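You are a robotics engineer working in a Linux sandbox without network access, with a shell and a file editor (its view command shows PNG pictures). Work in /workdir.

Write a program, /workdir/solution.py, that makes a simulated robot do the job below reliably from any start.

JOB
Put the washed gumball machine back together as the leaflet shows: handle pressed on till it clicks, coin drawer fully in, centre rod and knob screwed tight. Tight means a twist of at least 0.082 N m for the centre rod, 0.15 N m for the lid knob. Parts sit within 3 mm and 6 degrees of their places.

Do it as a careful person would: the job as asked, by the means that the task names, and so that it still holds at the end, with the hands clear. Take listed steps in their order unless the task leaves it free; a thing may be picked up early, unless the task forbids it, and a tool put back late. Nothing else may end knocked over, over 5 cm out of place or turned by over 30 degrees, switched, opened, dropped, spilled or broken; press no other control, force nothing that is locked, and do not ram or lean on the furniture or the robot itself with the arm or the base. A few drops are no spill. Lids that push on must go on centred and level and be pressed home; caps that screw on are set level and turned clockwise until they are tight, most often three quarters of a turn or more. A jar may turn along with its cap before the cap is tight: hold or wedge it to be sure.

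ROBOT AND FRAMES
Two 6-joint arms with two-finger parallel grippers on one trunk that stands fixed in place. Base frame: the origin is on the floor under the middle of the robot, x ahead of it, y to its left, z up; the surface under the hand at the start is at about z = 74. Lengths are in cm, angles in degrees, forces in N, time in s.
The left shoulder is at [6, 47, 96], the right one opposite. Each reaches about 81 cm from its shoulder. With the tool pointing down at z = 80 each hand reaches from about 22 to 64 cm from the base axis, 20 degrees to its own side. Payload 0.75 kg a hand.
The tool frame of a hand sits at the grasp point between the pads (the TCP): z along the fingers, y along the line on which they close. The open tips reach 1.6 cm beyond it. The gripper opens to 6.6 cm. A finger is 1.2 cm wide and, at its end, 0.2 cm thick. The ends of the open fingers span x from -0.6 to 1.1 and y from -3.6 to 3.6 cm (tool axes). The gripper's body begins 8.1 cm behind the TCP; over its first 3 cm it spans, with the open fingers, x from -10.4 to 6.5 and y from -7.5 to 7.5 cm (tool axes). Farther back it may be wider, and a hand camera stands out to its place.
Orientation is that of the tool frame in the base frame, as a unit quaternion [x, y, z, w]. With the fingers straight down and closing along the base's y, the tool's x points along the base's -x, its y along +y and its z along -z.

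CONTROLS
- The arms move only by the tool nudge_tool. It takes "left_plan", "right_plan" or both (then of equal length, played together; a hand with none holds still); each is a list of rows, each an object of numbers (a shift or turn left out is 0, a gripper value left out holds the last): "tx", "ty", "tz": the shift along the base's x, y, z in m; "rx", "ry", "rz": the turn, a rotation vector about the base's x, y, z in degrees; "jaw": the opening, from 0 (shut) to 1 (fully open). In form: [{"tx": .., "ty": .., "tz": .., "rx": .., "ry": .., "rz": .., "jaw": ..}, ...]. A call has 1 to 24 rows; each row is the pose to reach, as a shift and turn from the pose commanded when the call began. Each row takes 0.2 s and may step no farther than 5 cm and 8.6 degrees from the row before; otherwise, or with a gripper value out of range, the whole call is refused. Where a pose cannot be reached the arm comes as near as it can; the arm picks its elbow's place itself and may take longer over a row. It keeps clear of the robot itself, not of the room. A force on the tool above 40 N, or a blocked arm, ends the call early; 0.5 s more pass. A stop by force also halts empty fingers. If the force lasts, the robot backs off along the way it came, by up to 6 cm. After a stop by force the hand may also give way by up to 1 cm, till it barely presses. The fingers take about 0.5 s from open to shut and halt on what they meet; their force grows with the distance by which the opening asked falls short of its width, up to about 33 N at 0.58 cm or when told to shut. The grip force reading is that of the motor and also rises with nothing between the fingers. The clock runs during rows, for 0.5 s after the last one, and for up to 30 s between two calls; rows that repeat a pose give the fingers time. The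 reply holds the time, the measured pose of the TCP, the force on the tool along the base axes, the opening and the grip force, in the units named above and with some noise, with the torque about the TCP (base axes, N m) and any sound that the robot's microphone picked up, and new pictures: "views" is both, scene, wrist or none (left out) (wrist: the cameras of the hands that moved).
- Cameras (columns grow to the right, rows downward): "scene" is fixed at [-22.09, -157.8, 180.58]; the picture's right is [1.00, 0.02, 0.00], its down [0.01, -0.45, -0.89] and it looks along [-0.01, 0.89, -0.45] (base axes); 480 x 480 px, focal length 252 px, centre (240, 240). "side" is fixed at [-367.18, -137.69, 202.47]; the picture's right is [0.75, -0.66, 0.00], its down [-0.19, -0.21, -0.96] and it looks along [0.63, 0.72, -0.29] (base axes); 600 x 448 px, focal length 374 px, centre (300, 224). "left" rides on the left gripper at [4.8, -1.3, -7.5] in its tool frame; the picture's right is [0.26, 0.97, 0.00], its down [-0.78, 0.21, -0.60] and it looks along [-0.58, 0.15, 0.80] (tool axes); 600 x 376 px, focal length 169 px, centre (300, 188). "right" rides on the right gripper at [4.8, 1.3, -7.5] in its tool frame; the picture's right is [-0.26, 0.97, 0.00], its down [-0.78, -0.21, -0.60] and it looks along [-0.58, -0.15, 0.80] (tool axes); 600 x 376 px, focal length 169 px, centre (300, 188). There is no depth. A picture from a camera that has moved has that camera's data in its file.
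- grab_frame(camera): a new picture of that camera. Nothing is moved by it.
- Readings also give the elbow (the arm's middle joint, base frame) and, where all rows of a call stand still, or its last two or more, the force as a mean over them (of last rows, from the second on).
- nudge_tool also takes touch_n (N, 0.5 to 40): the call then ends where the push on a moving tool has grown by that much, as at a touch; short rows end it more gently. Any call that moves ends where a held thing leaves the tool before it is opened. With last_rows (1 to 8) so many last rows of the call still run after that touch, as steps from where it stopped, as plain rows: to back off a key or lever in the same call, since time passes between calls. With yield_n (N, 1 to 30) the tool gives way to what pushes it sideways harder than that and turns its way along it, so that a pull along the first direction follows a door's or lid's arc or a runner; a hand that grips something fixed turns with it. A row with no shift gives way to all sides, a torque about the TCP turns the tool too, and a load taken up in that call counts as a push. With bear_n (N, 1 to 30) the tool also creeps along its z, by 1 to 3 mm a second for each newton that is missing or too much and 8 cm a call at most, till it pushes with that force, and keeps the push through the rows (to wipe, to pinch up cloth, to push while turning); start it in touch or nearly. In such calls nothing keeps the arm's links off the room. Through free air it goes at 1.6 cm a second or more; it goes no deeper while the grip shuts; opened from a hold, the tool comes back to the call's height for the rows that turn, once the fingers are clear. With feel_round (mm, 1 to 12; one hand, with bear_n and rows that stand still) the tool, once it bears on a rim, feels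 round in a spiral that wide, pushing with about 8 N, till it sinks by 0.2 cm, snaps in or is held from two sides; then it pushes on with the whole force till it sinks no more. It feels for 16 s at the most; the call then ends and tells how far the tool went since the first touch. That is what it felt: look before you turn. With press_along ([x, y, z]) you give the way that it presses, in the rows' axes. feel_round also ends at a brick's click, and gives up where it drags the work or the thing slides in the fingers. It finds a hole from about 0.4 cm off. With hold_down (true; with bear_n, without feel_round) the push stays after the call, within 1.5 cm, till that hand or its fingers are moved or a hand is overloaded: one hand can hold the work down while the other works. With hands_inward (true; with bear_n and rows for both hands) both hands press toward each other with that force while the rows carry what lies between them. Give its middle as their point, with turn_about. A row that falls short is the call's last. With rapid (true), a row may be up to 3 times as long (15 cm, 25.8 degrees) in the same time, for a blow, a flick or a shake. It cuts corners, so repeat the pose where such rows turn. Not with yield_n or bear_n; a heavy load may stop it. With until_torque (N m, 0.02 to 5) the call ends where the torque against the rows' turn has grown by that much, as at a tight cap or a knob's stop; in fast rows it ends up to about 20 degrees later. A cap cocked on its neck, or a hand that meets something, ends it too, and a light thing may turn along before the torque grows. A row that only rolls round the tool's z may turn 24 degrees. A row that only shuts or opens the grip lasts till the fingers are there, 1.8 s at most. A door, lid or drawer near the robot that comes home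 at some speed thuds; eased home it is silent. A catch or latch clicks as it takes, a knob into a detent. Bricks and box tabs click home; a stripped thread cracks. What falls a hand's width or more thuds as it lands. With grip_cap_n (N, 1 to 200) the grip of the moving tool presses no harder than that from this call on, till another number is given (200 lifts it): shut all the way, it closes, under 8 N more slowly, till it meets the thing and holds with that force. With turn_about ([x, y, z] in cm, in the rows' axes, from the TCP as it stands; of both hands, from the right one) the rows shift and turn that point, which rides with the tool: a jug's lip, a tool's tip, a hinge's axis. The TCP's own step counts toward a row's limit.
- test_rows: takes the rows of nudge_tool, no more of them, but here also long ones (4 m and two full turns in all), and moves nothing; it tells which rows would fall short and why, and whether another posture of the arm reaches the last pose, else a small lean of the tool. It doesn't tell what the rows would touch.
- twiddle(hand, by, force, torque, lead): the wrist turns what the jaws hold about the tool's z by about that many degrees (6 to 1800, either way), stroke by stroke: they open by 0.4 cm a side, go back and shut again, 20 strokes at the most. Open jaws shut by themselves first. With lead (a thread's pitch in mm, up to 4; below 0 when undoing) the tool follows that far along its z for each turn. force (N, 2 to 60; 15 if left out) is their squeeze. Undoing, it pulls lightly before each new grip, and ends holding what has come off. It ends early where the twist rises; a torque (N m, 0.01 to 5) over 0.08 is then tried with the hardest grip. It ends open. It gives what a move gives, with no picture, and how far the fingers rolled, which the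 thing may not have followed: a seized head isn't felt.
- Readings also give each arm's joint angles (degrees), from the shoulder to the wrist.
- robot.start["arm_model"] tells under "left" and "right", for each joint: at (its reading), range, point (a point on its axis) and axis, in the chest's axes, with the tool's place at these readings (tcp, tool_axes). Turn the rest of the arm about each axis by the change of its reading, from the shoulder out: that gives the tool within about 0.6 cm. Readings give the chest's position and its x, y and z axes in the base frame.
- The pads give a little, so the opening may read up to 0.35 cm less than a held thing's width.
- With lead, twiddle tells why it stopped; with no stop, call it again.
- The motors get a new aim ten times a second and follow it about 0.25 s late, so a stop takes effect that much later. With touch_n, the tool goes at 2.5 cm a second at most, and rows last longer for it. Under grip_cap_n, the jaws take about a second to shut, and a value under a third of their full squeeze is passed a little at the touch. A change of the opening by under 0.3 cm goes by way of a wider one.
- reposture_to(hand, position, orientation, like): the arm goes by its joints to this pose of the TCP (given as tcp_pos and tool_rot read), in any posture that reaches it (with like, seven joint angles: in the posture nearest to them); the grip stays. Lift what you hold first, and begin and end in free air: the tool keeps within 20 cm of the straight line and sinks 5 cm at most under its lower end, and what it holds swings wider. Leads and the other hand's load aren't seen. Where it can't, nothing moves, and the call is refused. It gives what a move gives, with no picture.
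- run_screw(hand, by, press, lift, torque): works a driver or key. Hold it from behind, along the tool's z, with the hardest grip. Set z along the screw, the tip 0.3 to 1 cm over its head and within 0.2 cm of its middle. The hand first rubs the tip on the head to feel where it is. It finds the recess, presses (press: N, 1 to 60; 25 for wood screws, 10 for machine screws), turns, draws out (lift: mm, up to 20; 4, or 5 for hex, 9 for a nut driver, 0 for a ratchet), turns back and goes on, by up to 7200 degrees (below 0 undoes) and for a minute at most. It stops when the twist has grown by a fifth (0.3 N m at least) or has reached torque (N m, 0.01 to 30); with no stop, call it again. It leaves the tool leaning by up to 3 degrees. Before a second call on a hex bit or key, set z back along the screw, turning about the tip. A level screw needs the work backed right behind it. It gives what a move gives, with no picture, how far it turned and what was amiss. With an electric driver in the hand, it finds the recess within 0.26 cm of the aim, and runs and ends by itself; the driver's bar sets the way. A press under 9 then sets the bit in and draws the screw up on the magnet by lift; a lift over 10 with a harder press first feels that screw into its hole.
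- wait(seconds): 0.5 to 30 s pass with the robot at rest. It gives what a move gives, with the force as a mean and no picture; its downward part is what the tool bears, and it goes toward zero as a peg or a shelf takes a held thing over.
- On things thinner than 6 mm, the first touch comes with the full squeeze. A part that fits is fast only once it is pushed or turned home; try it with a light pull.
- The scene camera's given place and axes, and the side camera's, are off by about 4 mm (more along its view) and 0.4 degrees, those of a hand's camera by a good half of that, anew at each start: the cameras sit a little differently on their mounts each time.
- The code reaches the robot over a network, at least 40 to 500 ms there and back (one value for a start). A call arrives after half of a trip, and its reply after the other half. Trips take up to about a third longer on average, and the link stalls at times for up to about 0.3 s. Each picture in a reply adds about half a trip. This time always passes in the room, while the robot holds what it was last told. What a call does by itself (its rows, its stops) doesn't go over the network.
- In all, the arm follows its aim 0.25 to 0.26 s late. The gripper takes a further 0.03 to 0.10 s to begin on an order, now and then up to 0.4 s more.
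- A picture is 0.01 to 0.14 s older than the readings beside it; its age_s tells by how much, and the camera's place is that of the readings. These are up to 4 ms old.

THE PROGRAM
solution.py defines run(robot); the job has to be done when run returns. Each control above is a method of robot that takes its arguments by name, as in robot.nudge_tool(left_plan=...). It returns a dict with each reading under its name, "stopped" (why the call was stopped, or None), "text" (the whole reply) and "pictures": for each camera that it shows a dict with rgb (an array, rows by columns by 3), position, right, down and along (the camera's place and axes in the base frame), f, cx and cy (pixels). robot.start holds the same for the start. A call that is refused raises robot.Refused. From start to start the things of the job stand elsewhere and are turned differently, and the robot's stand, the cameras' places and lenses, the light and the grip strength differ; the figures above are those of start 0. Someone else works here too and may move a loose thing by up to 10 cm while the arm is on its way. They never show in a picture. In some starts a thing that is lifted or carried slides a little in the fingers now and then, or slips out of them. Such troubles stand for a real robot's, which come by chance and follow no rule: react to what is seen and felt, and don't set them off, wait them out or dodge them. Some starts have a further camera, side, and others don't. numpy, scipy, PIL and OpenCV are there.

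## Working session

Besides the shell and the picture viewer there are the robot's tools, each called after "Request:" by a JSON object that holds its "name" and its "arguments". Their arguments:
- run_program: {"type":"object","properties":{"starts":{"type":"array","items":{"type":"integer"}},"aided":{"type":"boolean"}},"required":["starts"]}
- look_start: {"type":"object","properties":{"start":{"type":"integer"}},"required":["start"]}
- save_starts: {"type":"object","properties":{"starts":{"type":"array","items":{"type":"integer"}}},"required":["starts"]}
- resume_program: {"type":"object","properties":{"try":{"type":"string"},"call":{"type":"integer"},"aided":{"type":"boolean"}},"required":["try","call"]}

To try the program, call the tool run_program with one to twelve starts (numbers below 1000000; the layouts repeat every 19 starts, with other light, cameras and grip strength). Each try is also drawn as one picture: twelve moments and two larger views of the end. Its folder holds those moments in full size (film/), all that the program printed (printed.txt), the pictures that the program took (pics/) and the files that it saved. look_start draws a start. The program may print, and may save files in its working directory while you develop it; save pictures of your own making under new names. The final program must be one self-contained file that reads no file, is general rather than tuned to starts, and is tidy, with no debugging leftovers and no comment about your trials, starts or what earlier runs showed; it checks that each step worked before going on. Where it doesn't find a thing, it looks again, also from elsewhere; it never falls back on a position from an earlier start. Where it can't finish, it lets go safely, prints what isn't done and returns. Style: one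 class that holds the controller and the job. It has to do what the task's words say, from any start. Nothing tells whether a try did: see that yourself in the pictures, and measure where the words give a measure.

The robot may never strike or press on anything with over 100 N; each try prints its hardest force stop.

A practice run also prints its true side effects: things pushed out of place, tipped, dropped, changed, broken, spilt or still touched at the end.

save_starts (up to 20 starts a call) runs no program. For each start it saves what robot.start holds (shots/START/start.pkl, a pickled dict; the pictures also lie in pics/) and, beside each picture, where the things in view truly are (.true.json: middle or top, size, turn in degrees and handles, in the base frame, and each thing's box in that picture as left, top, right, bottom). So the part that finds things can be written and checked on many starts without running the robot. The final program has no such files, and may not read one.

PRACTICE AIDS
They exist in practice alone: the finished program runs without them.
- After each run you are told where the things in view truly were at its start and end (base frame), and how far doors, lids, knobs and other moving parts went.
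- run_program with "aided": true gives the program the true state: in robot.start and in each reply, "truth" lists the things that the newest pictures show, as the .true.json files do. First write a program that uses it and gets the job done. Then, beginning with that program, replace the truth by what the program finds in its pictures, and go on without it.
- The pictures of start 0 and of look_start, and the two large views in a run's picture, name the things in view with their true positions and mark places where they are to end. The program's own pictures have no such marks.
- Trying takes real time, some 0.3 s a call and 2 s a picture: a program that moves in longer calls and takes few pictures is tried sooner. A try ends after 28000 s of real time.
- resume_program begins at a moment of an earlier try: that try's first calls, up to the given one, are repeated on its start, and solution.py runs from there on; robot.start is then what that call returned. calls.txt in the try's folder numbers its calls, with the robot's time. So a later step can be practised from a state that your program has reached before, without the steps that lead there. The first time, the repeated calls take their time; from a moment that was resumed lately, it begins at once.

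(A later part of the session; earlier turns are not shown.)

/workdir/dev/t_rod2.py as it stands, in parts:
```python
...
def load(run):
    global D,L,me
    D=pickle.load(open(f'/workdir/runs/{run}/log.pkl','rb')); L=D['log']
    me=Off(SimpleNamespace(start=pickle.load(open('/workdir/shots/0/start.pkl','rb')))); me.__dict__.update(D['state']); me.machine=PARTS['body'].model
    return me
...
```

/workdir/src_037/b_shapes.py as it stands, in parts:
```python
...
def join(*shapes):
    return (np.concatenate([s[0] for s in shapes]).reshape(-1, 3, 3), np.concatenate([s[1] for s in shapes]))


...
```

Request:
{"name": "run_program", "arguments": {"starts": [87,88,89,90,91,92,93,94,95,96,97,98], "aided": false}}

```text
start 87: the program ran to its end; ended at 1903 s after 875 calls; force stops 0; side effects: none; picture: runs/038_start87/film.png
truly, at the start (base frame, cm): gumball machine body middle [43.6, -10.3, 78.5], turned -146.0 degrees; coin drawer middle [64.4, -5.8, 75.3], turned 158.0 degrees; gumball chute middle [31.4, 8.8, 75.7], turned 72.0 degrees; coin plate middle [36.2, -30.2, 74.8], turned -11.0 degrees; dispensing wheel middle [48.2, 22.3, 75.0], turned 91.0 degrees; baffle plate middle [51.6, -32.0, 74.7], turned -150.0 degrees; globe ring middle [67.8, 43.6, 74.8], turned 154.0 degrees; gumball globe middle [63.6, 10.2, 79.0], turned 24.0 degrees; globe lid middle [37.2, 39.4, 75.1], turned 166.0 degrees; turning handle middle [37.8, 3.9, 75.2], turned -99.0 degrees; centre rod middle [58.0, -19.2, 81.9], turned -85.0 degrees; lid knob middle [70.0, -23.9, 74.9], turned -84.0 degrees; rod rest middle [58.0, -19.2, 75.5], turned -85.0 degrees
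truly, at the end (base frame, cm): gumball machine body middle [33.2, -7.7, 78.5], turned 64.0 degrees; coin drawer middle [34.5, -4.1, 75.9], turned 64.0 degrees; gumball chute middle [39.1, -10.6, 76.3], turned 64.0 degrees; coin plate middle [38.6, -10.3, 80.4], turned 64.0 degrees; dispensing wheel middle [32.8, -7.5, 81.2], turned -176.0 degrees; baffle plate middle [32.9, -7.5, 82.9], turned -116.0 degrees; globe ring middle [32.8, -7.5, 83.4], turned 96.0 degrees; gumball globe middle [32.8, -7.5, 88.3], turned -13.0 degrees; globe lid middle [32.7, -7.5, 93.7], turned -131.0 degrees; turning handle middle [39.5, -10.8, 79.5], turned -116.0 degrees; centre rod middle [32.8, -7.6, 88.6], turned 135.0 degrees; lid knob middle [32.8, -7.6, 95.8], turned -146.0 degrees
Setback: the right arm cannot change its posture.
Setback: the coin drawer slipped out of the fingers.

start 88: the program ran to its end; ended at 1399 s after 695 calls; force stops 0; side effects: none; picture: runs/038_start88/film.png
truly, at the start (base frame, cm): gumball machine body middle [63.7, -18.8, 78.5], turned 71.0 degrees; coin drawer middle [49.2, -54.8, 75.3], turned -15.0 degrees; gumball chute middle [45.8, -45.3, 75.7], turned 13.0 degrees; coin plate middle [45.2, -33.4, 74.8], turned 133.0 degrees; dispensing wheel middle [36.1, -1.0, 75.0], turned -7.0 degrees; baffle plate middle [64.6, -59.1, 74.7], turned 138.0 degrees; globe ring middle [58.7, 23.6, 74.8], turned -169.0 degrees; gumball globe middle [57.3, 4.5, 79.0], turned 20.0 degrees; globe lid middle [34.7, 16.3, 75.1], turned 161.0 degrees; turning handle middle [38.5, -34.3, 75.2], turned -61.0 degrees; centre rod middle [59.3, -34.2, 81.9], turned -69.0 degrees; lid knob middle [31.8, -55.4, 74.9], turned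 -153.0 degrees; rod rest middle [59.3, -34.2, 75.5], turned -69.0 degrees
truly, at the end (base frame, cm): gumball machine body middle [34.2, -14.4, 78.5], turned 17.0 degrees; gumball chute middle [36.1, -20.8, 76.3], turned 17.0 degrees; coin plate middle [35.9, -20.2, 80.4], turned 17.0 degrees; dispensing wheel middle [34.1, -14.1, 81.2], turned 16.0 degrees; baffle plate middle [34.0, -14.0, 82.9], turned 17.0 degrees; globe ring middle [34.1, -14.0, 83.4], turned 106.0 degrees; gumball globe middle [34.2, -14.0, 88.3], turned 61.0 degrees; globe lid middle [34.1, -14.0, 93.7], turned -124.0 degrees; turning handle middle [36.2, -21.2, 79.5], turned 17.0 degrees; centre rod middle [34.1, -14.1, 88.6], turned 107.0 degrees; lid knob middle [34.1, -14.1, 95.8], turned -3.0 degrees; folded teal t-shirt middle [42.1, 44.0, 77.1], turned -89.0 degrees; folded teal t-shirt middle [42.0, 43.2, 75.0], turned -91.0 degrees
Setback: the coin plate slipped out of the fingers.

start 89: the program ran to its end; ended at 1503 s after 756 calls; force stops 1, the hardest at 40 N; side effects: none; picture: runs/038_start89/film.png
truly, at the start (base frame, cm): gumball machine body middle [46.5, -11.4, 78.5], turned -42.0 degrees; coin drawer middle [62.2, -24.6, 75.3], turned 6.0 degrees; gumball chute middle [66.1, -8.8, 75.7], turned -124.0 degrees; coin plate middle [37.8, -25.4, 74.8], turned 96.0 degrees; dispensing wheel middle [42.1, 6.1, 75.0], turned 112.0 degrees; baffle plate middle [73.5, -50.7, 74.7], turned 134.0 degrees; globe ring middle [63.8, 19.6, 74.8], turned 156.0 degrees; gumball globe middle [63.0, 3.0, 79.0], turned -90.0 degrees; globe lid middle [47.8, 23.6, 75.1], turned 36.0 degrees; turning handle middle [38.9, -46.3, 75.2], turned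 29.0 degrees; centre rod middle [53.7, -40.7, 81.9], turned -88.0 degrees; lid knob middle [63.6, -33.8, 74.9], turned 118.0 degrees; rod rest middle [53.7, -40.7, 75.5], turned -88.0 degrees
truly, at the end (base frame, cm): gumball machine body middle [40.0, -9.0, 78.5], turned -109.0 degrees; coin drawer middle [39.1, -12.8, 75.9], turned -109.0 degrees; coin plate middle [34.3, -7.1, 80.4], turned -109.0 degrees; dispensing wheel middle [40.4, -9.2, 81.2], turned 132.0 degrees; baffle plate middle [40.3, -9.1, 82.9], turned 71.0 degrees; globe ring middle [40.4, -9.1, 83.4], turned 126.0 degrees; gumball globe middle [40.4, -9.1, 88.3], turned -117.0 degrees; globe lid middle [40.4, -9.1, 93.7], turned 73.0 degrees; centre rod middle [40.4, -9.1, 88.6], turned -62.0 degrees; lid knob middle [40.4, -9.1, 95.8], turned 86.0 degrees; folded teal t-shirt middle [47.1, 49.0, 77.1], turned -89.0 degrees; folded teal t-shirt middle [47.0, 48.2, 75.0], turned -91.0 degrees

start 90: the program ran to its end; ended at 1482 s after 706 calls; force stops 2, the hardest at 40 N; side effects: none; picture: runs/038_start90/film.png
truly, at the start (base frame, cm): gumball machine body middle [42.5, -9.7, 78.5], turned 106.0 degrees; coin drawer middle [58.6, -7.6, 75.3], turned 9.0 degrees; gumball chute middle [32.0, 11.4, 75.7], turned -22.0 degrees; coin plate middle [50.3, -26.5, 74.8], turned -160.0 degrees; dispensing wheel middle [50.0, 19.3, 75.0], turned 120.0 degrees; baffle plate middle [37.5, -33.3, 74.7], turned -61.0 degrees; globe ring middle [68.6, 44.0, 74.8], turned -102.0 degrees; gumball globe middle [68.1, 16.6, 79.0], turned -152.0 degrees; globe lid middle [41.6, 39.9, 75.1], turned -49.0 degrees; turning handle middle [55.6, -18.2, 75.2], turned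 -178.0 degrees; centre rod middle [64.8, -18.2, 81.9], turned -89.0 degrees; lid knob middle [30.8, -13.9, 74.9], turned -38.0 degrees; rod rest middle [64.8, -18.2, 75.5], turned -89.0 degrees
truly, at the end (base frame, cm): gumball machine body middle [34.8, -4.4, 78.5], turned 53.0 degrees; coin drawer middle [36.8, -1.1, 75.9], turned 53.0 degrees; gumball chute middle [40.1, -8.3, 76.3], turned 53.0 degrees; coin plate middle [39.5, -8.0, 80.4], turned 53.0 degrees; dispensing wheel middle [34.4, -4.2, 81.2], turned 172.0 degrees; baffle plate middle [34.5, -4.2, 82.9], turned -126.0 degrees; globe ring middle [34.5, -4.2, 83.4], turned -170.0 degrees; gumball globe middle [34.6, -4.2, 88.3], turned -179.0 degrees; globe lid middle [34.5, -4.2, 93.7], turned 4.0 degrees; turning handle middle [40.4, -8.6, 79.5], turned 53.0 degrees; centre rod middle [34.4, -4.2, 88.6], turned 145.0 degrees; lid knob middle [34.4, -4.2, 95.8], turned 82.0 degrees

start 91: the program ran to its end; ended at 1574 s after 764 calls; force stops 1, the hardest at 40 N; side effects: none; picture: runs/038_start91/film.png
truly, at the start (base frame, cm): gumball machine body middle [52.9, -18.4, 78.5], turned -155.0 degrees; coin drawer middle [30.1, -13.0, 75.3], turned -170.0 degrees; gumball chute middle [32.3, -2.3, 75.7], turned -51.0 degrees; coin plate middle [38.7, -31.1, 74.8], turned 74.0 degrees; dispensing wheel middle [44.1, 16.6, 75.0], turned -127.0 degrees; baffle plate middle [53.5, -45.5, 74.7], turned -38.0 degrees; globe ring middle [60.3, 18.7, 74.8], turned -107.0 degrees; gumball globe middle [51.4, -1.0, 79.0], turned 96.0 degrees; globe lid middle [33.5, 30.7, 75.1], turned -164.0 degrees; turning handle middle [32.2, -25.5, 75.2], turned 93.0 degrees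; centre rod middle [56.2, -31.0, 81.9], turned -88.0 degrees; lid knob middle [34.5, -20.6, 74.9], turned -96.0 degrees; rod rest middle [56.2, -31.0, 75.5], turned -88.0 degrees
truly, at the end (base frame, cm): gumball machine body middle [34.0, -6.0, 78.5], turned -131.0 degrees; dispensing wheel middle [34.2, -6.3, 81.2], turned -131.0 degrees; baffle plate middle [34.2, -6.3, 82.9], turned -131.0 degrees; globe ring middle [34.2, -6.3, 83.4], turned -162.0 degrees; gumball globe middle [34.3, -6.2, 88.3], turned -132.0 degrees; globe lid middle [34.3, -6.2, 93.7], turned -100.0 degrees; centre rod middle [34.3, -6.3, 88.6], turned -17.0 degrees; lid knob middle [34.3, -6.3, 95.8], turned 107.0 degrees; folded teal t-shirt middle [37.1, 54.0, 77.1], turned -89.0 degrees; folded teal t-shirt middle [37.0, 53.2, 75.0], turned -91.0 degrees
Setback: the coin drawer is not where it was.

start 92: the program ran to its end; ended at 1604 s after 786 calls; force stops 0; side effects: none; picture: runs/038_start92/film.png
truly, at the start (base frame, cm): gumball machine body middle [33.0, 9.8, 78.5], turned -84.0 degrees; coin drawer middle [30.4, -12.0, 75.3], turned 14.0 degrees; gumball chute middle [39.8, -2.9, 75.7], turned -123.0 degrees; coin plate middle [43.8, -17.2, 74.8], turned 163.0 degrees; dispensing wheel middle [49.7, 10.9, 75.0], turned -177.0 degrees; baffle plate middle [48.9, -38.3, 74.7], turned -88.0 degrees; globe ring middle [51.0, 40.6, 74.8], turned -109.0 degrees; gumball globe middle [64.4, 9.8, 79.0], turned -171.0 degrees; globe lid middle [49.8, 26.4, 75.1], turned 174.0 degrees; turning handle middle [39.0, -10.5, 75.2], turned 52.0 degrees; centre rod middle [43.3, -25.8, 81.9], turned -95.0 degrees; lid knob middle [35.8, -33.3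, 74.9], turned 73.0 degrees; rod rest middle [43.3, -25.8, 75.5], turned -95.0 degrees
truly, at the end (base frame, cm): gumball machine body middle [28.4, 8.7, 78.5], turned 13.0 degrees; coin plate middle [29.8, 2.8, 80.4], turned 13.0 degrees; dispensing wheel middle [28.3, 9.0, 81.2], turned 14.0 degrees; globe ring middle [28.3, 9.0, 83.4], turned 164.0 degrees; gumball globe middle [28.3, 9.0, 88.3], turned -157.0 degrees; globe lid middle [28.4, 9.1, 93.7], turned 116.0 degrees; turning handle middle [30.1, 1.8, 79.5], turned -167.0 degrees; lid knob middle [28.3, 9.0, 95.8], turned -107.0 degrees; folded teal t-shirt middle [37.1, 64.0, 77.1], turned -89.0 degrees
Setback: the coin drawer slipped out of the fingers.
Setback: the globe ring slipped out of the fingers.

start 93: the program ran to its end; ended at 1795 s after 766 calls; force stops 1, the hardest at 40 N; side effects: none; picture: runs/038_start93/film.png
truly, at the start (base frame, cm): gumball machine body middle [67.2, -11.7, 78.5], turned 47.0 degrees; coin drawer middle [61.9, -47.7, 75.3], turned 180.0 degrees; gumball chute middle [52.5, -19.6, 75.7], turned 118.0 degrees; coin plate middle [34.4, -26.5, 74.8], turned -156.0 degrees; dispensing wheel middle [46.8, 5.7, 75.0], turned 75.0 degrees; baffle plate middle [48.0, -34.2, 74.7], turned 24.0 degrees; globe ring middle [54.1, 28.2, 74.8], turned 111.0 degrees; gumball globe middle [61.9, 8.9, 79.0], turned -103.0 degrees; globe lid middle [35.8, 22.0, 75.1], turned -46.0 degrees; turning handle middle [45.9, -18.3, 75.2], turned 36.0 degrees; centre rod middle [61.2, -35.0, 81.9], turned -72.0 degrees; lid knob middle [32.9, -4.6, 74.9], turned 26.0 degrees; rod rest middle [61.2, -35.0, 75.5], turned -72.0 degrees
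truly, at the end (base frame, cm): gumball machine body middle [34.3, 8.3, 78.5], turned 29.0 degrees; gumball chute middle [37.5, 2.5, 76.3], turned 29.0 degrees; coin plate middle [37.2, 3.1, 80.4], turned 29.0 degrees; baffle plate middle [34.1, 8.7, 82.9], turned -151.0 degrees; globe ring middle [34.0, 8.6, 83.4], turned 82.0 degrees; gumball globe middle [34.0, 8.5, 88.3], turned -141.0 degrees; globe lid middle [34.1, 8.6, 93.7], turned -37.0 degrees; turning handle middle [37.7, 2.1, 79.5], turned -151.0 degrees; lid knob middle [34.1, 8.6, 95.8], turned 158.0 degrees; folded teal t-shirt middle [42.1, 54.0, 77.1], turned -89.0 degrees; folded teal t-shirt middle [42.0, 53.2, 75.0], turned -91.0 degrees

start 94: the program ran to its end; ended at 1561 s after 726 calls; force stops 0; side effects: none; picture: runs/038_start94/film.png
truly, at the start (base frame, cm): gumball machine body middle [63.0, -9.7, 78.5], turned 97.0 degrees; coin drawer middle [49.4, -14.4, 75.3], turned -62.0 degrees; gumball chute middle [65.8, 35.5, 75.7], turned 163.0 degrees; coin plate middle [40.8, -18.8, 74.8], turned -93.0 degrees; dispensing wheel middle [39.3, 12.2, 75.0], turned -115.0 degrees; baffle plate middle [61.5, -40.8, 74.7], turned -27.0 degrees; globe ring middle [50.6, 37.8, 74.8], turned -37.0 degrees; gumball globe middle [60.3, 12.3, 79.0], turned -16.0 degrees; globe lid middle [34.3, 32.3, 75.1], turned -179.0 degrees; turning handle middle [37.0, -36.6, 75.2], turned 102.0 degrees; centre rod middle [52.8, -26.7, 81.9], turned -114.0 degrees; lid knob middle [47.1, 0.6, 74.9], turned 131.0 degrees; rod rest middle [52.8, -26.7, 75.5], turned -114.0 degrees
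truly, at the end (base frame, cm): gumball machine body middle [33.6, -7.4, 78.5], turned 44.0 degrees; coin drawer middle [36.2, -4.3, 75.9], turned 45.0 degrees; gumball chute middle [38.2, -12.1, 76.3], turned 44.0 degrees; coin plate middle [37.8, -11.7, 80.4], turned 44.0 degrees; dispensing wheel middle [33.3, -7.2, 81.2], turned -76.0 degrees; baffle plate middle [33.3, -7.1, 82.9], turned 44.0 degrees; globe ring middle [33.3, -7.1, 83.4], turned -132.0 degrees; gumball globe middle [33.2, -7.1, 88.3], turned -52.0 degrees; globe lid middle [33.3, -7.1, 93.7], turned 51.0 degrees; turning handle middle [38.5, -12.4, 79.5], turned -136.0 degrees; centre rod middle [33.3, -7.1, 88.6], turned 71.0 degrees; lid knob middle [33.3, -7.1, 95.8], turned 29.0 degrees

start 95: the program ran to its end; ended at 1519 s after 763 calls; force stops 0; side effects: none; picture: runs/038_start95/film.png
truly, at the start (base frame, cm): gumball machine body middle [43.9, -4.8, 78.5], turned -8.0 degrees; coin drawer middle [36.2, -29.2, 75.3], turned -167.0 degrees; gumball chute middle [62.3, 0.1, 75.7], turned 102.0 degrees; coin plate middle [45.8, -16.7, 74.8], turned -74.0 degrees; dispensing wheel middle [36.5, 14.1, 75.0], turned -152.0 degrees; baffle plate middle [61.0, -30.3, 74.7], turned 98.0 degrees; globe ring middle [58.9, 29.9, 74.8], turned 136.0 degrees; gumball globe middle [55.9, 14.1, 79.0], turned 1.0 degrees; globe lid middle [37.7, 40.3, 75.1], turned 162.0 degrees; turning handle middle [62.7, -18.0, 75.2], turned 129.0 degrees; centre rod middle [47.3, -26.9, 81.9], turned -68.0 degrees; rod rest middle [47.3, -26.9, 75.5], turned -68.0 degrees
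truly, at the end (base frame, cm): gumball machine body middle [34.3, -4.8, 78.5], turned 45.0 degrees; coin drawer middle [36.7, -1.8, 75.9], turned 45.0 degrees; gumball chute middle [39.0, -9.5, 76.3], turned 45.0 degrees; coin plate middle [38.5, -9.0, 80.4], turned 45.0 degrees; dispensing wheel middle [34.0, -4.6, 81.2], turned 165.0 degrees; baffle plate middle [33.9, -4.5, 82.9], turned 45.0 degrees; globe ring middle [34.0, -4.5, 83.4], turned 119.0 degrees; gumball globe middle [33.9, -4.4, 88.3], turned -65.0 degrees; globe lid middle [33.9, -4.5, 93.7], turned -152.0 degrees; turning handle middle [39.2, -9.8, 79.5], turned 45.0 degrees; centre rod middle [34.0, -4.5, 88.6], turned -1.0 degrees; lid knob middle [34.0, -4.5, 95.8], turned -120.0 degrees
Setback: the coin drawer is not where it was.

start 96: the program ran to its end; ended at 1652 s after 754 calls; force stops 0; side effects: none; picture: runs/038_start96/film.png
truly, at the start (base frame, cm): gumball machine body middle [40.5, 5.6, 78.5], turned -139.0 degrees; coin drawer middle [43.8, -11.2, 75.3], turned -169.0 degrees; gumball chute middle [55.4, 6.7, 75.7], turned 26.0 degrees; coin plate middle [29.6, -19.0, 74.8], turned 173.0 degrees; dispensing wheel middle [30.7, 28.6, 75.0], turned 9.0 degrees; baffle plate middle [52.1, -28.1, 74.7], turned 128.0 degrees; globe ring middle [59.6, 44.6, 74.8], turned -105.0 degrees; gumball globe middle [60.3, 19.7, 79.0], turned -74.0 degrees; globe lid middle [44.7, 28.4, 75.1], turned -75.0 degrees; turning handle middle [36.1, -14.9, 75.2], turned 62.0 degrees; centre rod middle [62.7, -7.6, 81.9], turned -98.0 degrees; lid knob middle [35.2, -34.6, 74.9], turned 117.0 degrees; rod rest middle [62.7, -7.6, 75.5], turned -98.0 degrees
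truly, at the end (base frame, cm): gumball machine body middle [34.3, -3.5, 78.5], turned 21.0 degrees; gumball chute middle [36.7, -9.7, 76.3], turned 21.0 degrees; coin plate middle [36.5, -9.1, 80.4], turned 21.0 degrees; dispensing wheel middle [34.1, -3.1, 81.2], turned 141.0 degrees; baffle plate middle [34.2, -3.1, 82.9], turned -159.0 degrees; globe ring middle [34.1, -3.2, 83.4], turned -179.0 degrees; gumball globe middle [34.1, -3.2, 88.3], turned -115.0 degrees; globe lid middle [34.2, -3.2, 93.7], turned -54.0 degrees; turning handle middle [36.9, -10.1, 79.5], turned -159.0 degrees; centre rod middle [34.2, -3.1, 88.6], turned -27.0 degrees; lid knob middle [34.2, -3.1, 95.8], turned -137.0 degrees
Setback: the lid knob is not where it was.
Setback: the lid knob slipped out of the fingers.

start 97: the program ran to its end; ended at 1519 s after 768 calls; force stops 0; side effects: none; picture: runs/038_start97/film.png
truly, at the start (base frame, cm): gumball machine body middle [52.5, -7.6, 78.5], turned 176.0 degrees; coin drawer middle [34.8, -23.4, 75.3], turned -155.0 degrees; gumball chute middle [42.8, 4.5, 75.7], turned 168.0 degrees; coin plate middle [51.6, -34.2, 74.8], turned -101.0 degrees; dispensing wheel middle [38.4, 18.4, 75.0], turned -48.0 degrees; baffle plate middle [65.7, -37.3, 74.7], turned -76.0 degrees; globe ring middle [70.0, 36.7, 74.8], turned -175.0 degrees; gumball globe middle [57.0, 18.2, 79.0], turned 69.0 degrees; turning handle middle [44.8, 9.3, 75.2], turned -10.0 degrees; centre rod middle [53.4, -20.3, 81.9], turned -102.0 degrees; lid knob middle [37.5, -5.5, 74.9], turned -42.0 degrees; rod rest middle [53.4, -20.3, 75.5], turned -102.0 degrees
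truly, at the end (base frame, cm): gumball machine body middle [34.6, -5.8, 78.5], turned -129.0 degrees; dispensing wheel middle [34.9, -6.1, 81.2], turned -9.0 degrees; baffle plate middle [35.0, -6.1, 82.9], turned 51.0 degrees; globe ring middle [34.9, -6.1, 83.4], turned 116.0 degrees; gumball globe middle [34.9, -6.1, 88.3], turned 58.0 degrees; globe lid middle [34.9, -6.2, 93.7], turned -83.0 degrees; centre rod middle [34.9, -6.1, 88.6], turned 44.0 degrees; lid knob middle [34.9, -6.1, 95.8], turned -18.0 degrees; folded teal t-shirt middle [42.1, 64.0, 77.1], turned -89.0 degrees
Setback: the coin plate slipped out of the fingers.
Setback: the dispensing wheel slipped out of the fingers.

start 98: the program ran to its end; ended at 518 s after 189 calls; force stops 6, the hardest at 40 N; side effects: none; picture: runs/038_start98/film.png
truly, at the start (base frame, cm): gumball machine body middle [58.3, -2.9, 78.5], turned 112.0 degrees; coin drawer middle [28.8, -11.1, 75.3], turned -115.0 degrees; gumball chute middle [45.0, 11.4, 75.7], turned -28.0 degrees; coin plate middle [28.5, 6.0, 74.8], turned 90.0 degrees; dispensing wheel middle [33.1, 16.6, 75.0], turned 86.0 degrees; baffle plate middle [49.2, -32.0, 74.7], turned 53.0 degrees; globe ring middle [60.1, 39.3, 74.8], turned 108.0 degrees; gumball globe middle [58.5, 16.1, 79.0], turned 136.0 degrees; globe lid middle [35.2, 34.7, 75.1], turned -46.0 degrees; turning handle middle [37.1, -13.6, 75.2], turned -69.0 degrees; centre rod middle [47.2, -18.8, 81.9], turned -100.0 degrees; lid knob middle [34.3, -26.8, 74.9], turned -132.0 degrees; rod rest middle [47.2, -18.8, 75.5], turned -100.0 degrees
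truly, at the end (base frame, cm): gumball machine body middle [68.1, 1.8, 78.5], turned 111.0 degrees; coin drawer middle [45.6, 25.1, 75.3], turned -120.0 degrees; gumball chute middle [45.0, 11.4, 75.7], turned -28.0 degrees; coin plate middle [28.5, 6.0, 74.8], turned 90.0 degrees; dispensing wheel middle [33.1, 16.6, 75.0], turned 86.0 degrees; baffle plate middle [49.2, -32.0, 74.7], turned 53.0 degrees; globe ring middle [60.1, 39.3, 74.8], turned 108.0 degrees; gumball globe middle [58.5, 16.1, 79.0], turned 136.0 degrees; globe lid middle [35.2, 34.7, 75.1], turned -46.0 degrees; turning handle middle [29.2, -21.6, 75.2], turned -149.0 degrees; centre rod middle [47.2, -18.8, 81.9], turned -100.0 degrees; lid knob middle [34.3, -26.8, 74.9], turned -132.0 degrees
Setback: the body is not where it was.
Setback: the body slipped out of the fingers.
Setback: the body slipped out of the fingers.
Setback: the body was missed.
Setback: the body is out of reach.
Setback: the body is out of reach.
Setback: the body is out of reach.
Setback: the body is out of reach.
Setback: the body is out of reach.
Not done: coin drawer, chute, coin plate, handle, dispensing wheel, baffle plate, centre rod, globe ring, globe, lid, lid knob
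```

```bash
cd /workdir; ls runs/038_start98; cat runs/038_start98/printed.txt; cut -c1-170 runs/038_start98/calls.txt | sed -n '1,3p;100,190p'; ls runs/038_start98/pics | tail -20
```

```text
calls.txt
film
film.png
pics
printed.txt
solution.py
Setback: the body is not where it was.
Setback: the body slipped out of the fingers.
Setback: the body slipped out of the fingers.
Setback: the body was missed.
Setback: the body is out of reach.
Setback: the body is out of reach.
Setback: the body is out of reach.
Setback: the body is out of reach.
Setback: the body is out of reach.
Not done: coin drawer, chute, coin plate, handle, dispensing wheel, baffle plate, centre rod, globe ring, globe, lid, lid knob
1 1.1 s reposture_to
2 4.6 s nudge_tool
3 5.6 s reposture_to
100 286.4 s nudge_tool
101 288.7 s nudge_tool
102 288.9 s grab_frame
103 293.4 s nudge_tool
104 297.2 s nudge_tool
105 297.4 s grab_frame
106 299.7 s nudge_tool
107 299.9 s grab_frame
108 302.3 s nudge_tool
109 304.8 s nudge_tool
110 307.3 s nudge_tool
111 309.8 s nudge_tool
112 310.6 s reposture_to
113 313.1 s nudge_tool
114 315.6 s nudge_tool
115 317.6 s nudge_tool
116 320.7 s nudge_tool
117 321.6 s reposture_to
118 323.2 s nudge_tool
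119 324.6 s nudge_tool
120 327.1 s nudge_tool
121 331.6 s nudge_tool
122 331.7 s grab_frame
123 339.7 s reposture_to
124 343.2 s nudge_tool
125 343.3 s grab_frame
126 345.6 s nudge_tool
127 345.7 s grab_frame
128 348.6 s nudge_tool
129 351.1 s nudge_tool
130 352.0 s reposture_to
131 354.4 s nudge_tool
132 356.9 s nudge_tool
133 359.4 s nudge_tool
134 361.9 s nudge_tool
135 367.9 s nudge_tool
136 368.8 s reposture_to
137 371.9 s nudge_tool
138 372.8 s reposture_to
139 374.3 s nudge_tool
140 375.8 s nudge_tool
141 378.1 s nudge_tool
142 382.8 s nudge_tool
143 383.0 s grab_frame
144 388.3 s reposture_to
145 390.0 s nudge_tool
146 390.9 s reposture_to
147 392.7 s nudge_tool
148 393.7 s reposture_to
149 397.9 s nudge_tool
150 402.2 s nudge_tool
151 402.4 s grab_frame
152 414.9 s nudge_tool
153 419.7 s nudge_tool
154 419.9 s grab_frame
155 421.3 s reposture_to
156 422.9 s nudge_tool
157 423.1 s grab_frame
158 424.5 s reposture_to
159 425.8 s nudge_tool
160 426.7 s reposture_to
161 429.1 s nudge_tool
162 430.0 s reposture_to
163 432.3 s nudge_tool
164 433.1 s reposture_to
165 436.2 s nudge_tool
166 439.2 s nudge_tool
167 442.4 s nudge_tool
168 443.9 s nudge_tool
169 444.7 s reposture_to
170 446.3 s nudge_tool
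171 447.8 s nudge_tool
172 450.0 s nudge_tool
173 454.4 s nudge_tool
174 458.7 s nudge_tool
175 464.2 s nudge_tool
176 464.4 s grab_frame
177 472.5 s nudge_tool
178 474.0 s nudge_tool
179 476.3 s nudge_tool
180 481.8 s nudge_tool
181 483.3 s nudge_tool
182 485.5 s nudge_tool
183 489.0 s nudge_tool
184 489.1 s grab_frame
185 498.0 s nudge_tool
186 499.5 s nudge_tool
187 501.7 s nudge_tool
188 514.4 s nudge_tool
189 517.5 s nudge_tool
132_right.json
132_right.png
149_right.json
149_right.png
153_right.json
153_right.png
155_right.json
155_right.png
173_right.json
173_right.png
181_right.json
181_right.png
185_right.json
185_right.png
188_right.json
188_right.png
209_left.json
209_left.png
218_left.json
218_left.png
```

View /workdir/runs/038_start98/film.png

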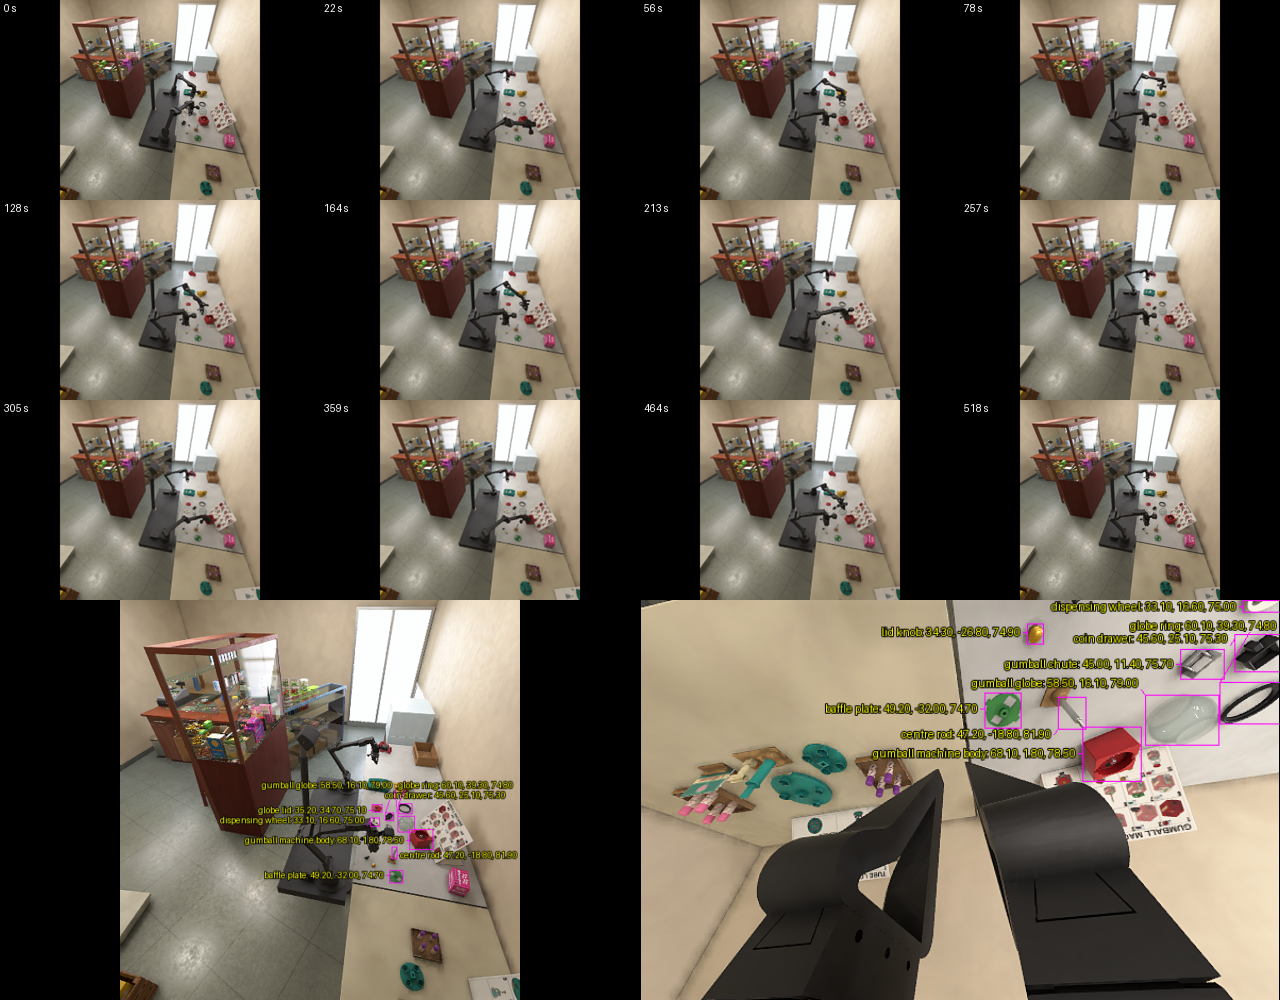

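```bash
cd /workdir; ls runs/038_start98/pics | grep png | tr '\n' ' '; python3 - <<'E'
import cv2,glob,numpy as np,json
fs=sorted(glob.glob('runs/038_start98/pics/*.png'))[-12:]
ims=[]
for f in fs:
    im=cv2.imread(f); cv2.putText(im,f.split('/')[-1],(5,20),0,.7,(0,255,255),2); ims.append(im)
    print(f, {k:v for k,v in json.load(open(f[:-3]+'json')).items() if k in('position','time_s','along')})
cv2.imwrite('/tmp/a.png',np.vstack([np.hstack(ims[i:i+3]) for i in range(0,12,3)]))
E
```

```text
000_left.png 000_right.png 000_scene.png 000_side.png 006_right.png 009_right.png 013_right.png 017_right.png 019_right.png 023_right.png 027_left.png 030_left.png 032_left.png 035_left.png 039_left.png 043_left.png 046_left.png 049_left.png 053_left.png 060_right.png 064_left.png 067_left.png 069_left.png 073_right.png 077_right.png 081_right.png 087_left.png 090_left.png 096_left.png 099_left.png 105_left.png 109_right.png 111_right.png 118_right.png 120_right.png 127_right.png 130_right.png 132_right.png 149_right.png 153_right.png 155_right.png 173_right.png 181_right.png 185_right.png 188_right.png 209_left.png 218_left.png runs/038_start98/pics/127_right.png {'position': [25.87, -20.69, 89.2], 'along': [0.4823, 0.0624, -0.8738]}
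runs/038_start98/pics/130_right.png {'position': [60.21, -8.66, 91.72], 'along': [0.3317, 0.3581, -0.8728]}
runs/038_start98/pics/132_right.png {'position': [62.02, -7.9, 91.18], 'along': [0.3326, 0.3737, -0.8659]}
runs/038_start98/pics/149_right.png {'position': [50.02, -0.49, 103.15], 'along': [-0.1685, 0.4339, -0.8851]}
runs/038_start98/pics/153_right.png {'position': [60.29, -8.74, 91.6], 'along': [0.3314, 0.3548, -0.8742]}
runs/038_start98/pics/155_right.png {'position': [61.82, -7.79, 91.12], 'along': [0.342, 0.3629, -0.8667]}
runs/038_start98/pics/173_right.png {'position': [52.95, 1.89, 100.94], 'along': [-0.3785, 0.4756, -0.7941]}
runs/038_start98/pics/181_right.png {'position': [54.16, -8.75, 104.49], 'along': [0.5997, 0.0367, -0.7994]}
runs/038_start98/pics/185_right.png {'position': [60.88, -10.78, 91.38], 'along': [0.3567, 0.3056, -0.8828]}
runs/038_start98/pics/188_right.png {'position': [61.32, -10.59, 91.33], 'along': [0.3658, 0.3053, -0.8792]}
runs/038_start98/pics/209_left.png {'position': [51.17, -0.14, 102.4], 'along': [0.4896, 0.4664, -0.7368]}
runs/038_start98/pics/218_left.png {'position': [61.27, 13.82, 109.41], 'along': [-0.1192, 0.1242, -0.9851]}
```

View /tmp/a.png

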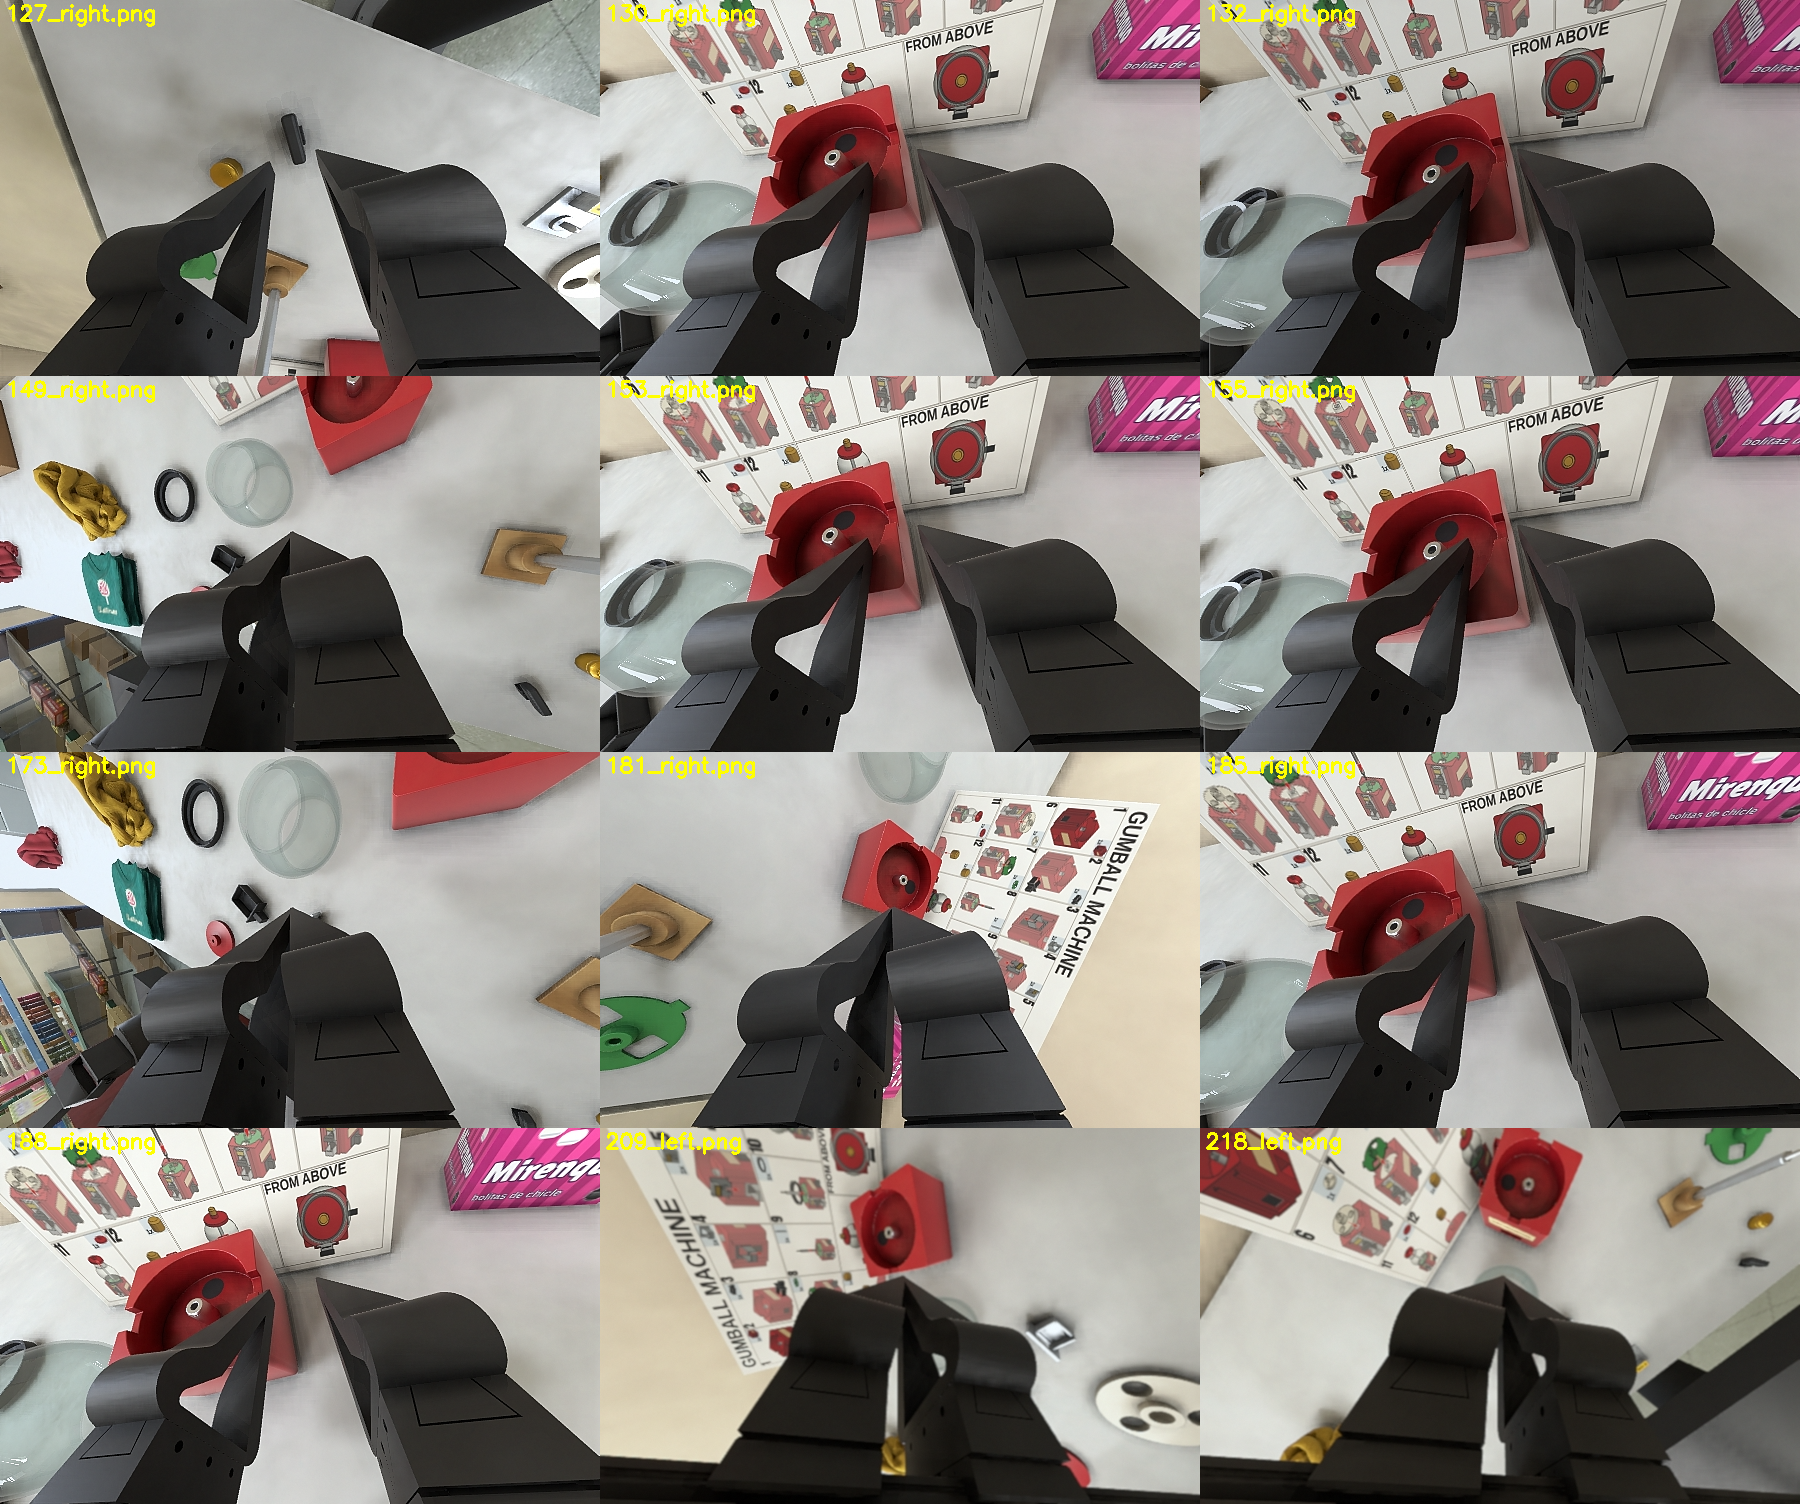

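```bash
cd /workdir; python3 - <<'E'
import glob,re,collections
rows=collections.defaultdict(list)
for f in sorted(glob.glob('runs/03[0-7]_start*/notes.txt')):
    N=open(f).read().split('\n')
    for k,l in enumerate(N):
        if ' take body' in l:
            lean=float(l.split('lean')[1].split()[0]); gap=None; res=''; drag='DRAG' in N[k-1]
            for m in N[k+1:]:
                if ' gap ' in m and ' of ' in m and gap is None:
                    gap=float(m.split('gap')[1].split()[0])
                    if not drag: break
                if '<nudge' in m and 'force' in m: res+='F' if gap is None else 'f'
                if 'TROUBLE' in m: res+='T:'+m.split('TROUBLE')[1][:25]; break
                if ' now ' in m or ' take ' in m: break
            rows[lean].append('%s%s%s'%(gap,'' if drag else 'b',res and ' '+res+'@'+f[5:16]))
for k in sorted(rows): print(k,len(rows[k]),', '.join(rows[k][:40]))
E
sed -n '/^def finger_shape/,/^def /p;/^def hand_balls/,/^def arm_balls/p' src/*.py; grep -n "FINGER" src/*.py | head
```

```text
-40.0 3 None T: the body was missed lose@031_start55, 0.85, 0.82
-25.0 1 0.73
-10.0 12 0.69, 0.69, 0.68, 0.68b, 0.66, 0.69, 0.69, 0.69, 0.67, 0.67, 0.66, 0.7
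0.0 55 0.7, 0.69, 0.72, 0.71, 0.7b, 0.71, 0.68, 0.69, 0.71, 0.68, 0.66b, 0.7, 0.69, 0.69b, 0.7, 0.66b, 0.7b, 0.7, 0.68b, 0.67, 0.68, 0.69, 0.7, 0.69, 0.69, 0.68, 0.71, 0.68, 0.71b, 0.67, 0.66, 0.69, 0.69, 0.71, 0.69b, 0.67, 0.68b, 0.68, 0.68, 0.68b
10.0 56 0.68, 0.69b, 0.7, 0.71b, 0.77, 0.71, 0.75, 0.71, 0.71b, 0.73, 0.7b, 0.71b, 0.69, 0.73, 0.73, 0.71, 0.7b, 0.7, 0.71, 0.72, 0.72, 0.75, 0.69, 0.73, 0.71, 0.72b, 0.71, 0.7, 0.72b, 0.71, 0.67, 0.74b, 0.74b, 0.72, 0.72, 0.7, 0.73b, 0.74b, 0.69b, 0.74
20.0 3 0.8, 0.77, 0.78
30.0 10 None T: something has been moved@031_start56, None T: something has been moved@031_start56, 0.91, 0.85, 0.83b, 0.82, 0.87, 0.87, 0.88b, 0.85b
40.0 7 0.94b, 0.93b, 0.91 f@034_start64, 0.89b, 0.99b, 1.0b, 0.92 f@037_start83
47.0 1 0.98b
54.0 2 0.95b, None T: the body was missed lose@036_start74
def hand_balls(side, gap):
    """Balls (x, y, z, radius) that cover the hand; the first six are the fingers' ends."""
    finger = [(0.37, 0.2, 1.1, 0.45), (0.3, 0.4, 0, 0.75), (0.15, 0.8, -1.8, 1.25), (0, 1.3, -4, 1.9), (0.6, 1.6, -6.2, 2.4)]
    balls = [(x, s * (gap / 2 + y), z, r) for x, y, z, r in finger for s in (1, -1)]
    balls += [(0, y, -9.9, 2.2) for y in (-5.8, -3, 0, 3, 5.8)] + [(4.7, 1.3 * SIDES[side], -8.8, 1.9)]
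    balls += [(x, y, -12, 2.9) for x in (-4, -7.8) for y in (-1.7, 1.7)]
    return np.array(balls + [(0, 0, -13.5, 4), (0, 0, -19, 4.2)])


def arm_balls(side, q, hand):
def finger_shape(gap):
    """Edges of the fingers, by which a camera finds how it sits on its hand."""
    def at(s, x, z, out=0.0):
        return x, s * (gap / 2 + 0.005 + 0.097 * (1.56 - z) + out), z
    return join(*[shape for s in (1, -1) for shape in (
        lines([at(s, -2.072, -4), at(s, -0.086, 1.56), at(s, 0.829, 1.56)], -s * Y),
        lines([at(s, 0.829, 1.56, 0.407), at(s, 1.591, -2, 1.446)], X),
        lines([at(s, -1.074, -4), at(s, 0.286, -0.197)], -s * Y),
        lines([at(s, 1.034, -4), at(s, 0.697, -2.289)], -s * Y))])


FINGER_HULLS = (
    [(-0.09, 0, 1.56), (0.83, 0, 1.56), (0.83, 0.42, 1.56), (-2.1, 0.55, -4), (1.93, 0.55, -4), (1.6, 1.82, -2), (1.6, 2.3, -4)],
    [(x, y, z) for x, z in ((1.7, -3.5), (2.45, -4.2), (2.9, -5), (3.05, -5.7), (2.9, -6.4), (-1, -4)) for y in (0.6, 2.25)],
    [(x, y, z) for x, z in ((-2.1, -3.9), (2.6, -6.3), (1.5, -8), (-2.6, -7.5)) for y in (0.5, 2.3)])


def given_pose(picture):
src/e_vision.py:16:FINGER_HULLS = (
src/e_vision.py:36:    for s, hull in product((1, -1), FINGER_HULLS):
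```

```bash
cd /workdir; cat dev/off.py; cat dev/t_route.py | head -30; sed -n 1,60p src/d_arm.py
```

```text
# offline stand-in: the program's state with the logged survey pictures
import sys,time,pickle,glob
exec(compile(''.join(open(f).read() for f in sorted(glob.glob('/workdir/src/[a-y]_*.py'))),'all','exec'))
sys.path.insert(0,'/workdir/dev'); from show import sheet
np.set_printoptions(precision=2, suppress=True, linewidth=220)
NAMES={'gumball machine body':'body','coin drawer':'drawer','gumball chute':'chute','coin plate':'plate','turning handle':'handle','dispensing wheel':'wheel','baffle plate':'baffle','centre rod':'rod','globe ring':'ring','gumball globe':'globe','globe lid':'lid','lid knob':'knob','rod rest':'rest','leaflet':'leaflet'}
def true_pose(t):
    n=NAMES.get(t['name'],t['name'])
    return pose((t['centre'][0],t['centre'][1],t['foot_top_z'][0]))@spin(Z,t['yaw'])@shift(0,.4*(n=='body'))
class Off(Assembler):
    def find_mount(s,arm,p): pass
def offline(n,count=12,run='02[67]'):
    D=pickle.load(open(glob.glob(f'/workdir/runs/{run}_start{n}/log.pkl')[0],'rb'))
    me=Off(SimpleNamespace(start=pickle.load(open('/workdir/shots/0/start.pkl','rb')))); T={}
    for side,arm in me.arms.items(): arm.mount=D['state']['arms'][side].mount
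    for e in D['log'][:count]:
        arm=me.arms[e['side']]; arm.read=e['read']; arm.gap=e['gap']
        v=me.view_of(arm,dict(f=e['f'],cx=e['centre'][0]+.5,cy=e['centre'][1]+.5,rgb=cv2.imdecode(e['rgb'],1)))
        v.mask=finger_mask(v,arm.mount,arm.gap); me.views.append(v); T.update(e['truth'])
    return me,T
__name__='x'; exec(open('/workdir/dev/t_rod2.py').read())
for run in ('036_start68','036_start73'):
    me=load(run); me.views=[]; arm=me.arms['left']; job=arm.job; me.setbacks=[]
    g=job.grasp; c=spin(Z,g.about)@pose(GLOBE_RIM); s=c@spin(X,9)@inverse(c)@g.tool; act=spin(Z,g.about)@inverse(arm.hold)
    print(step_between(g.tool,s),step_between(g.tool,act))
    arm.held=None
    for a in me.arms.values(): a.read=PARKED
    t=time.time(); p=me.plan_fitting('globe',me.where('body'))[0]; print(p.arm.side,p.cost,p.grasp.lean,p.there,time.time()-t)
    t=time.time(); p=me.plan_move('globe',me.where('body')); print('  move',p.arm.side,p.cost,p.target[:2,3],time.time()-t)


# ---------------------------------------------------------------- the arms

SIDES = {'right': 1, 'left': -1}
UPPER_ARM, FOREARM, HAND, BEND = 30.585, 30.0, 19.97, 11.23
LOWEST, HIGHEST = np.array([-175, -104, 2, -175, -105, -175.]), np.array([175, 70, 178, 175, 126, 175.])
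PLAY = np.array([0.17, 0.55, 0.42, 0.17, 0.22, 0.17])  # how far a joint's aim must lead before friction lets it go
DROOP = np.array([0, -0.17, -0.09, -0.7, -0.45, 0])  # how far it must lead for each N m of the arm's weight
DRAG = np.array([0, 0.075, 0, 0, 0, 0])  # how that weight adds to the play
GIVE = np.array([0.31, 0.31, 0.31, 0.75, 0.75, 3.8])  # how far a joint yields to each N m
OPEN = 6.6
PINCH = np.array([0.35, 0, 1.0])  # where the fingertips hold a thing, in the tool's frame


def shoulder(side):
    return np.array([6, -47 * SIDES[side], 96.])


def links(side, q):
    """Poses of the upper arm, forearm, wrist and tool."""
    s, q = SIDES[side], np.moveaxis(q, -1, 0)
    upper = pose(shoulder(side)) @ spin(Z, s * q[0]) @ spin(Y, q[1] + BEND)
    fore = upper @ shift(z=UPPER_ARM) @ spin(Y, q[2] - BEND)
    wrist = fore @ shift(z=FOREARM) @ spin(Z, s * q[3]) @ spin(Y, q[4])
    return upper, fore, wrist, wrist @ shift(z=HAND) @ spin(Z, s * q[5])


def tool_at(side, q):
    return links(side, q)[3]


def postures(side, tool):
    """The two sets of joint angles that reach a tool pose (wrist bent either way); NaN where out of reach."""
    s, w = SIDES[side], carry(tool, -HAND * Z) - shoulder(side)
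    d = np.where(norm(w) < UPPER_ARM + FOREARM, np.maximum(norm(w), 2), np.nan)
    swing, drop = np.degrees(np.arctan2(w[..., 1], w[..., 0])), angle_between(w, Z)
    up, down = (np.degrees(np.arccos((a * a + d * d - b * b) / (2 * a * d)))
                for a, b in ((UPPER_ARM, FOREARM), (FOREARM, UPPER_ARM)))
    m = inverse(spin(Z, swing) @ spin(Y, drop + down)) @ tool
    return np.stack([np.stack([s * swing, drop - up - BEND, up + down + BEND,
                               s * np.degrees(np.arctan2(f * m[..., 1, 2], f * m[..., 0, 2])),
                               f * np.degrees(np.arccos(np.clip(m[..., 2, 2], -1, 1))),
                               s * np.degrees(np.arctan2(f * m[..., 2, 1], -f * m[..., 2, 0]))], -1) for f in (1, -1)])


def posture_near(side, tool, q):
    both = postures(side, tool)
    both = q + wrap(both - q)
    first = np.abs(both[0] - q).sum(-1) < np.abs(both[1] - q).sum(-1)
    return np.where(first[..., None], both[0], both[1])


def leeway(q):
    """How far the joints are from their limits, a stretched elbow and a straight wrist; negative if out of reach."""
    room = np.minimum(np.minimum(q - LOWEST, HIGHEST - q).min(-1), np.minimum(q[..., 2] - 22, np.abs(q[..., 4]) - 10))
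    return np.nan_to_num(room, nan=-99)


def stiffness_cost(q):
```

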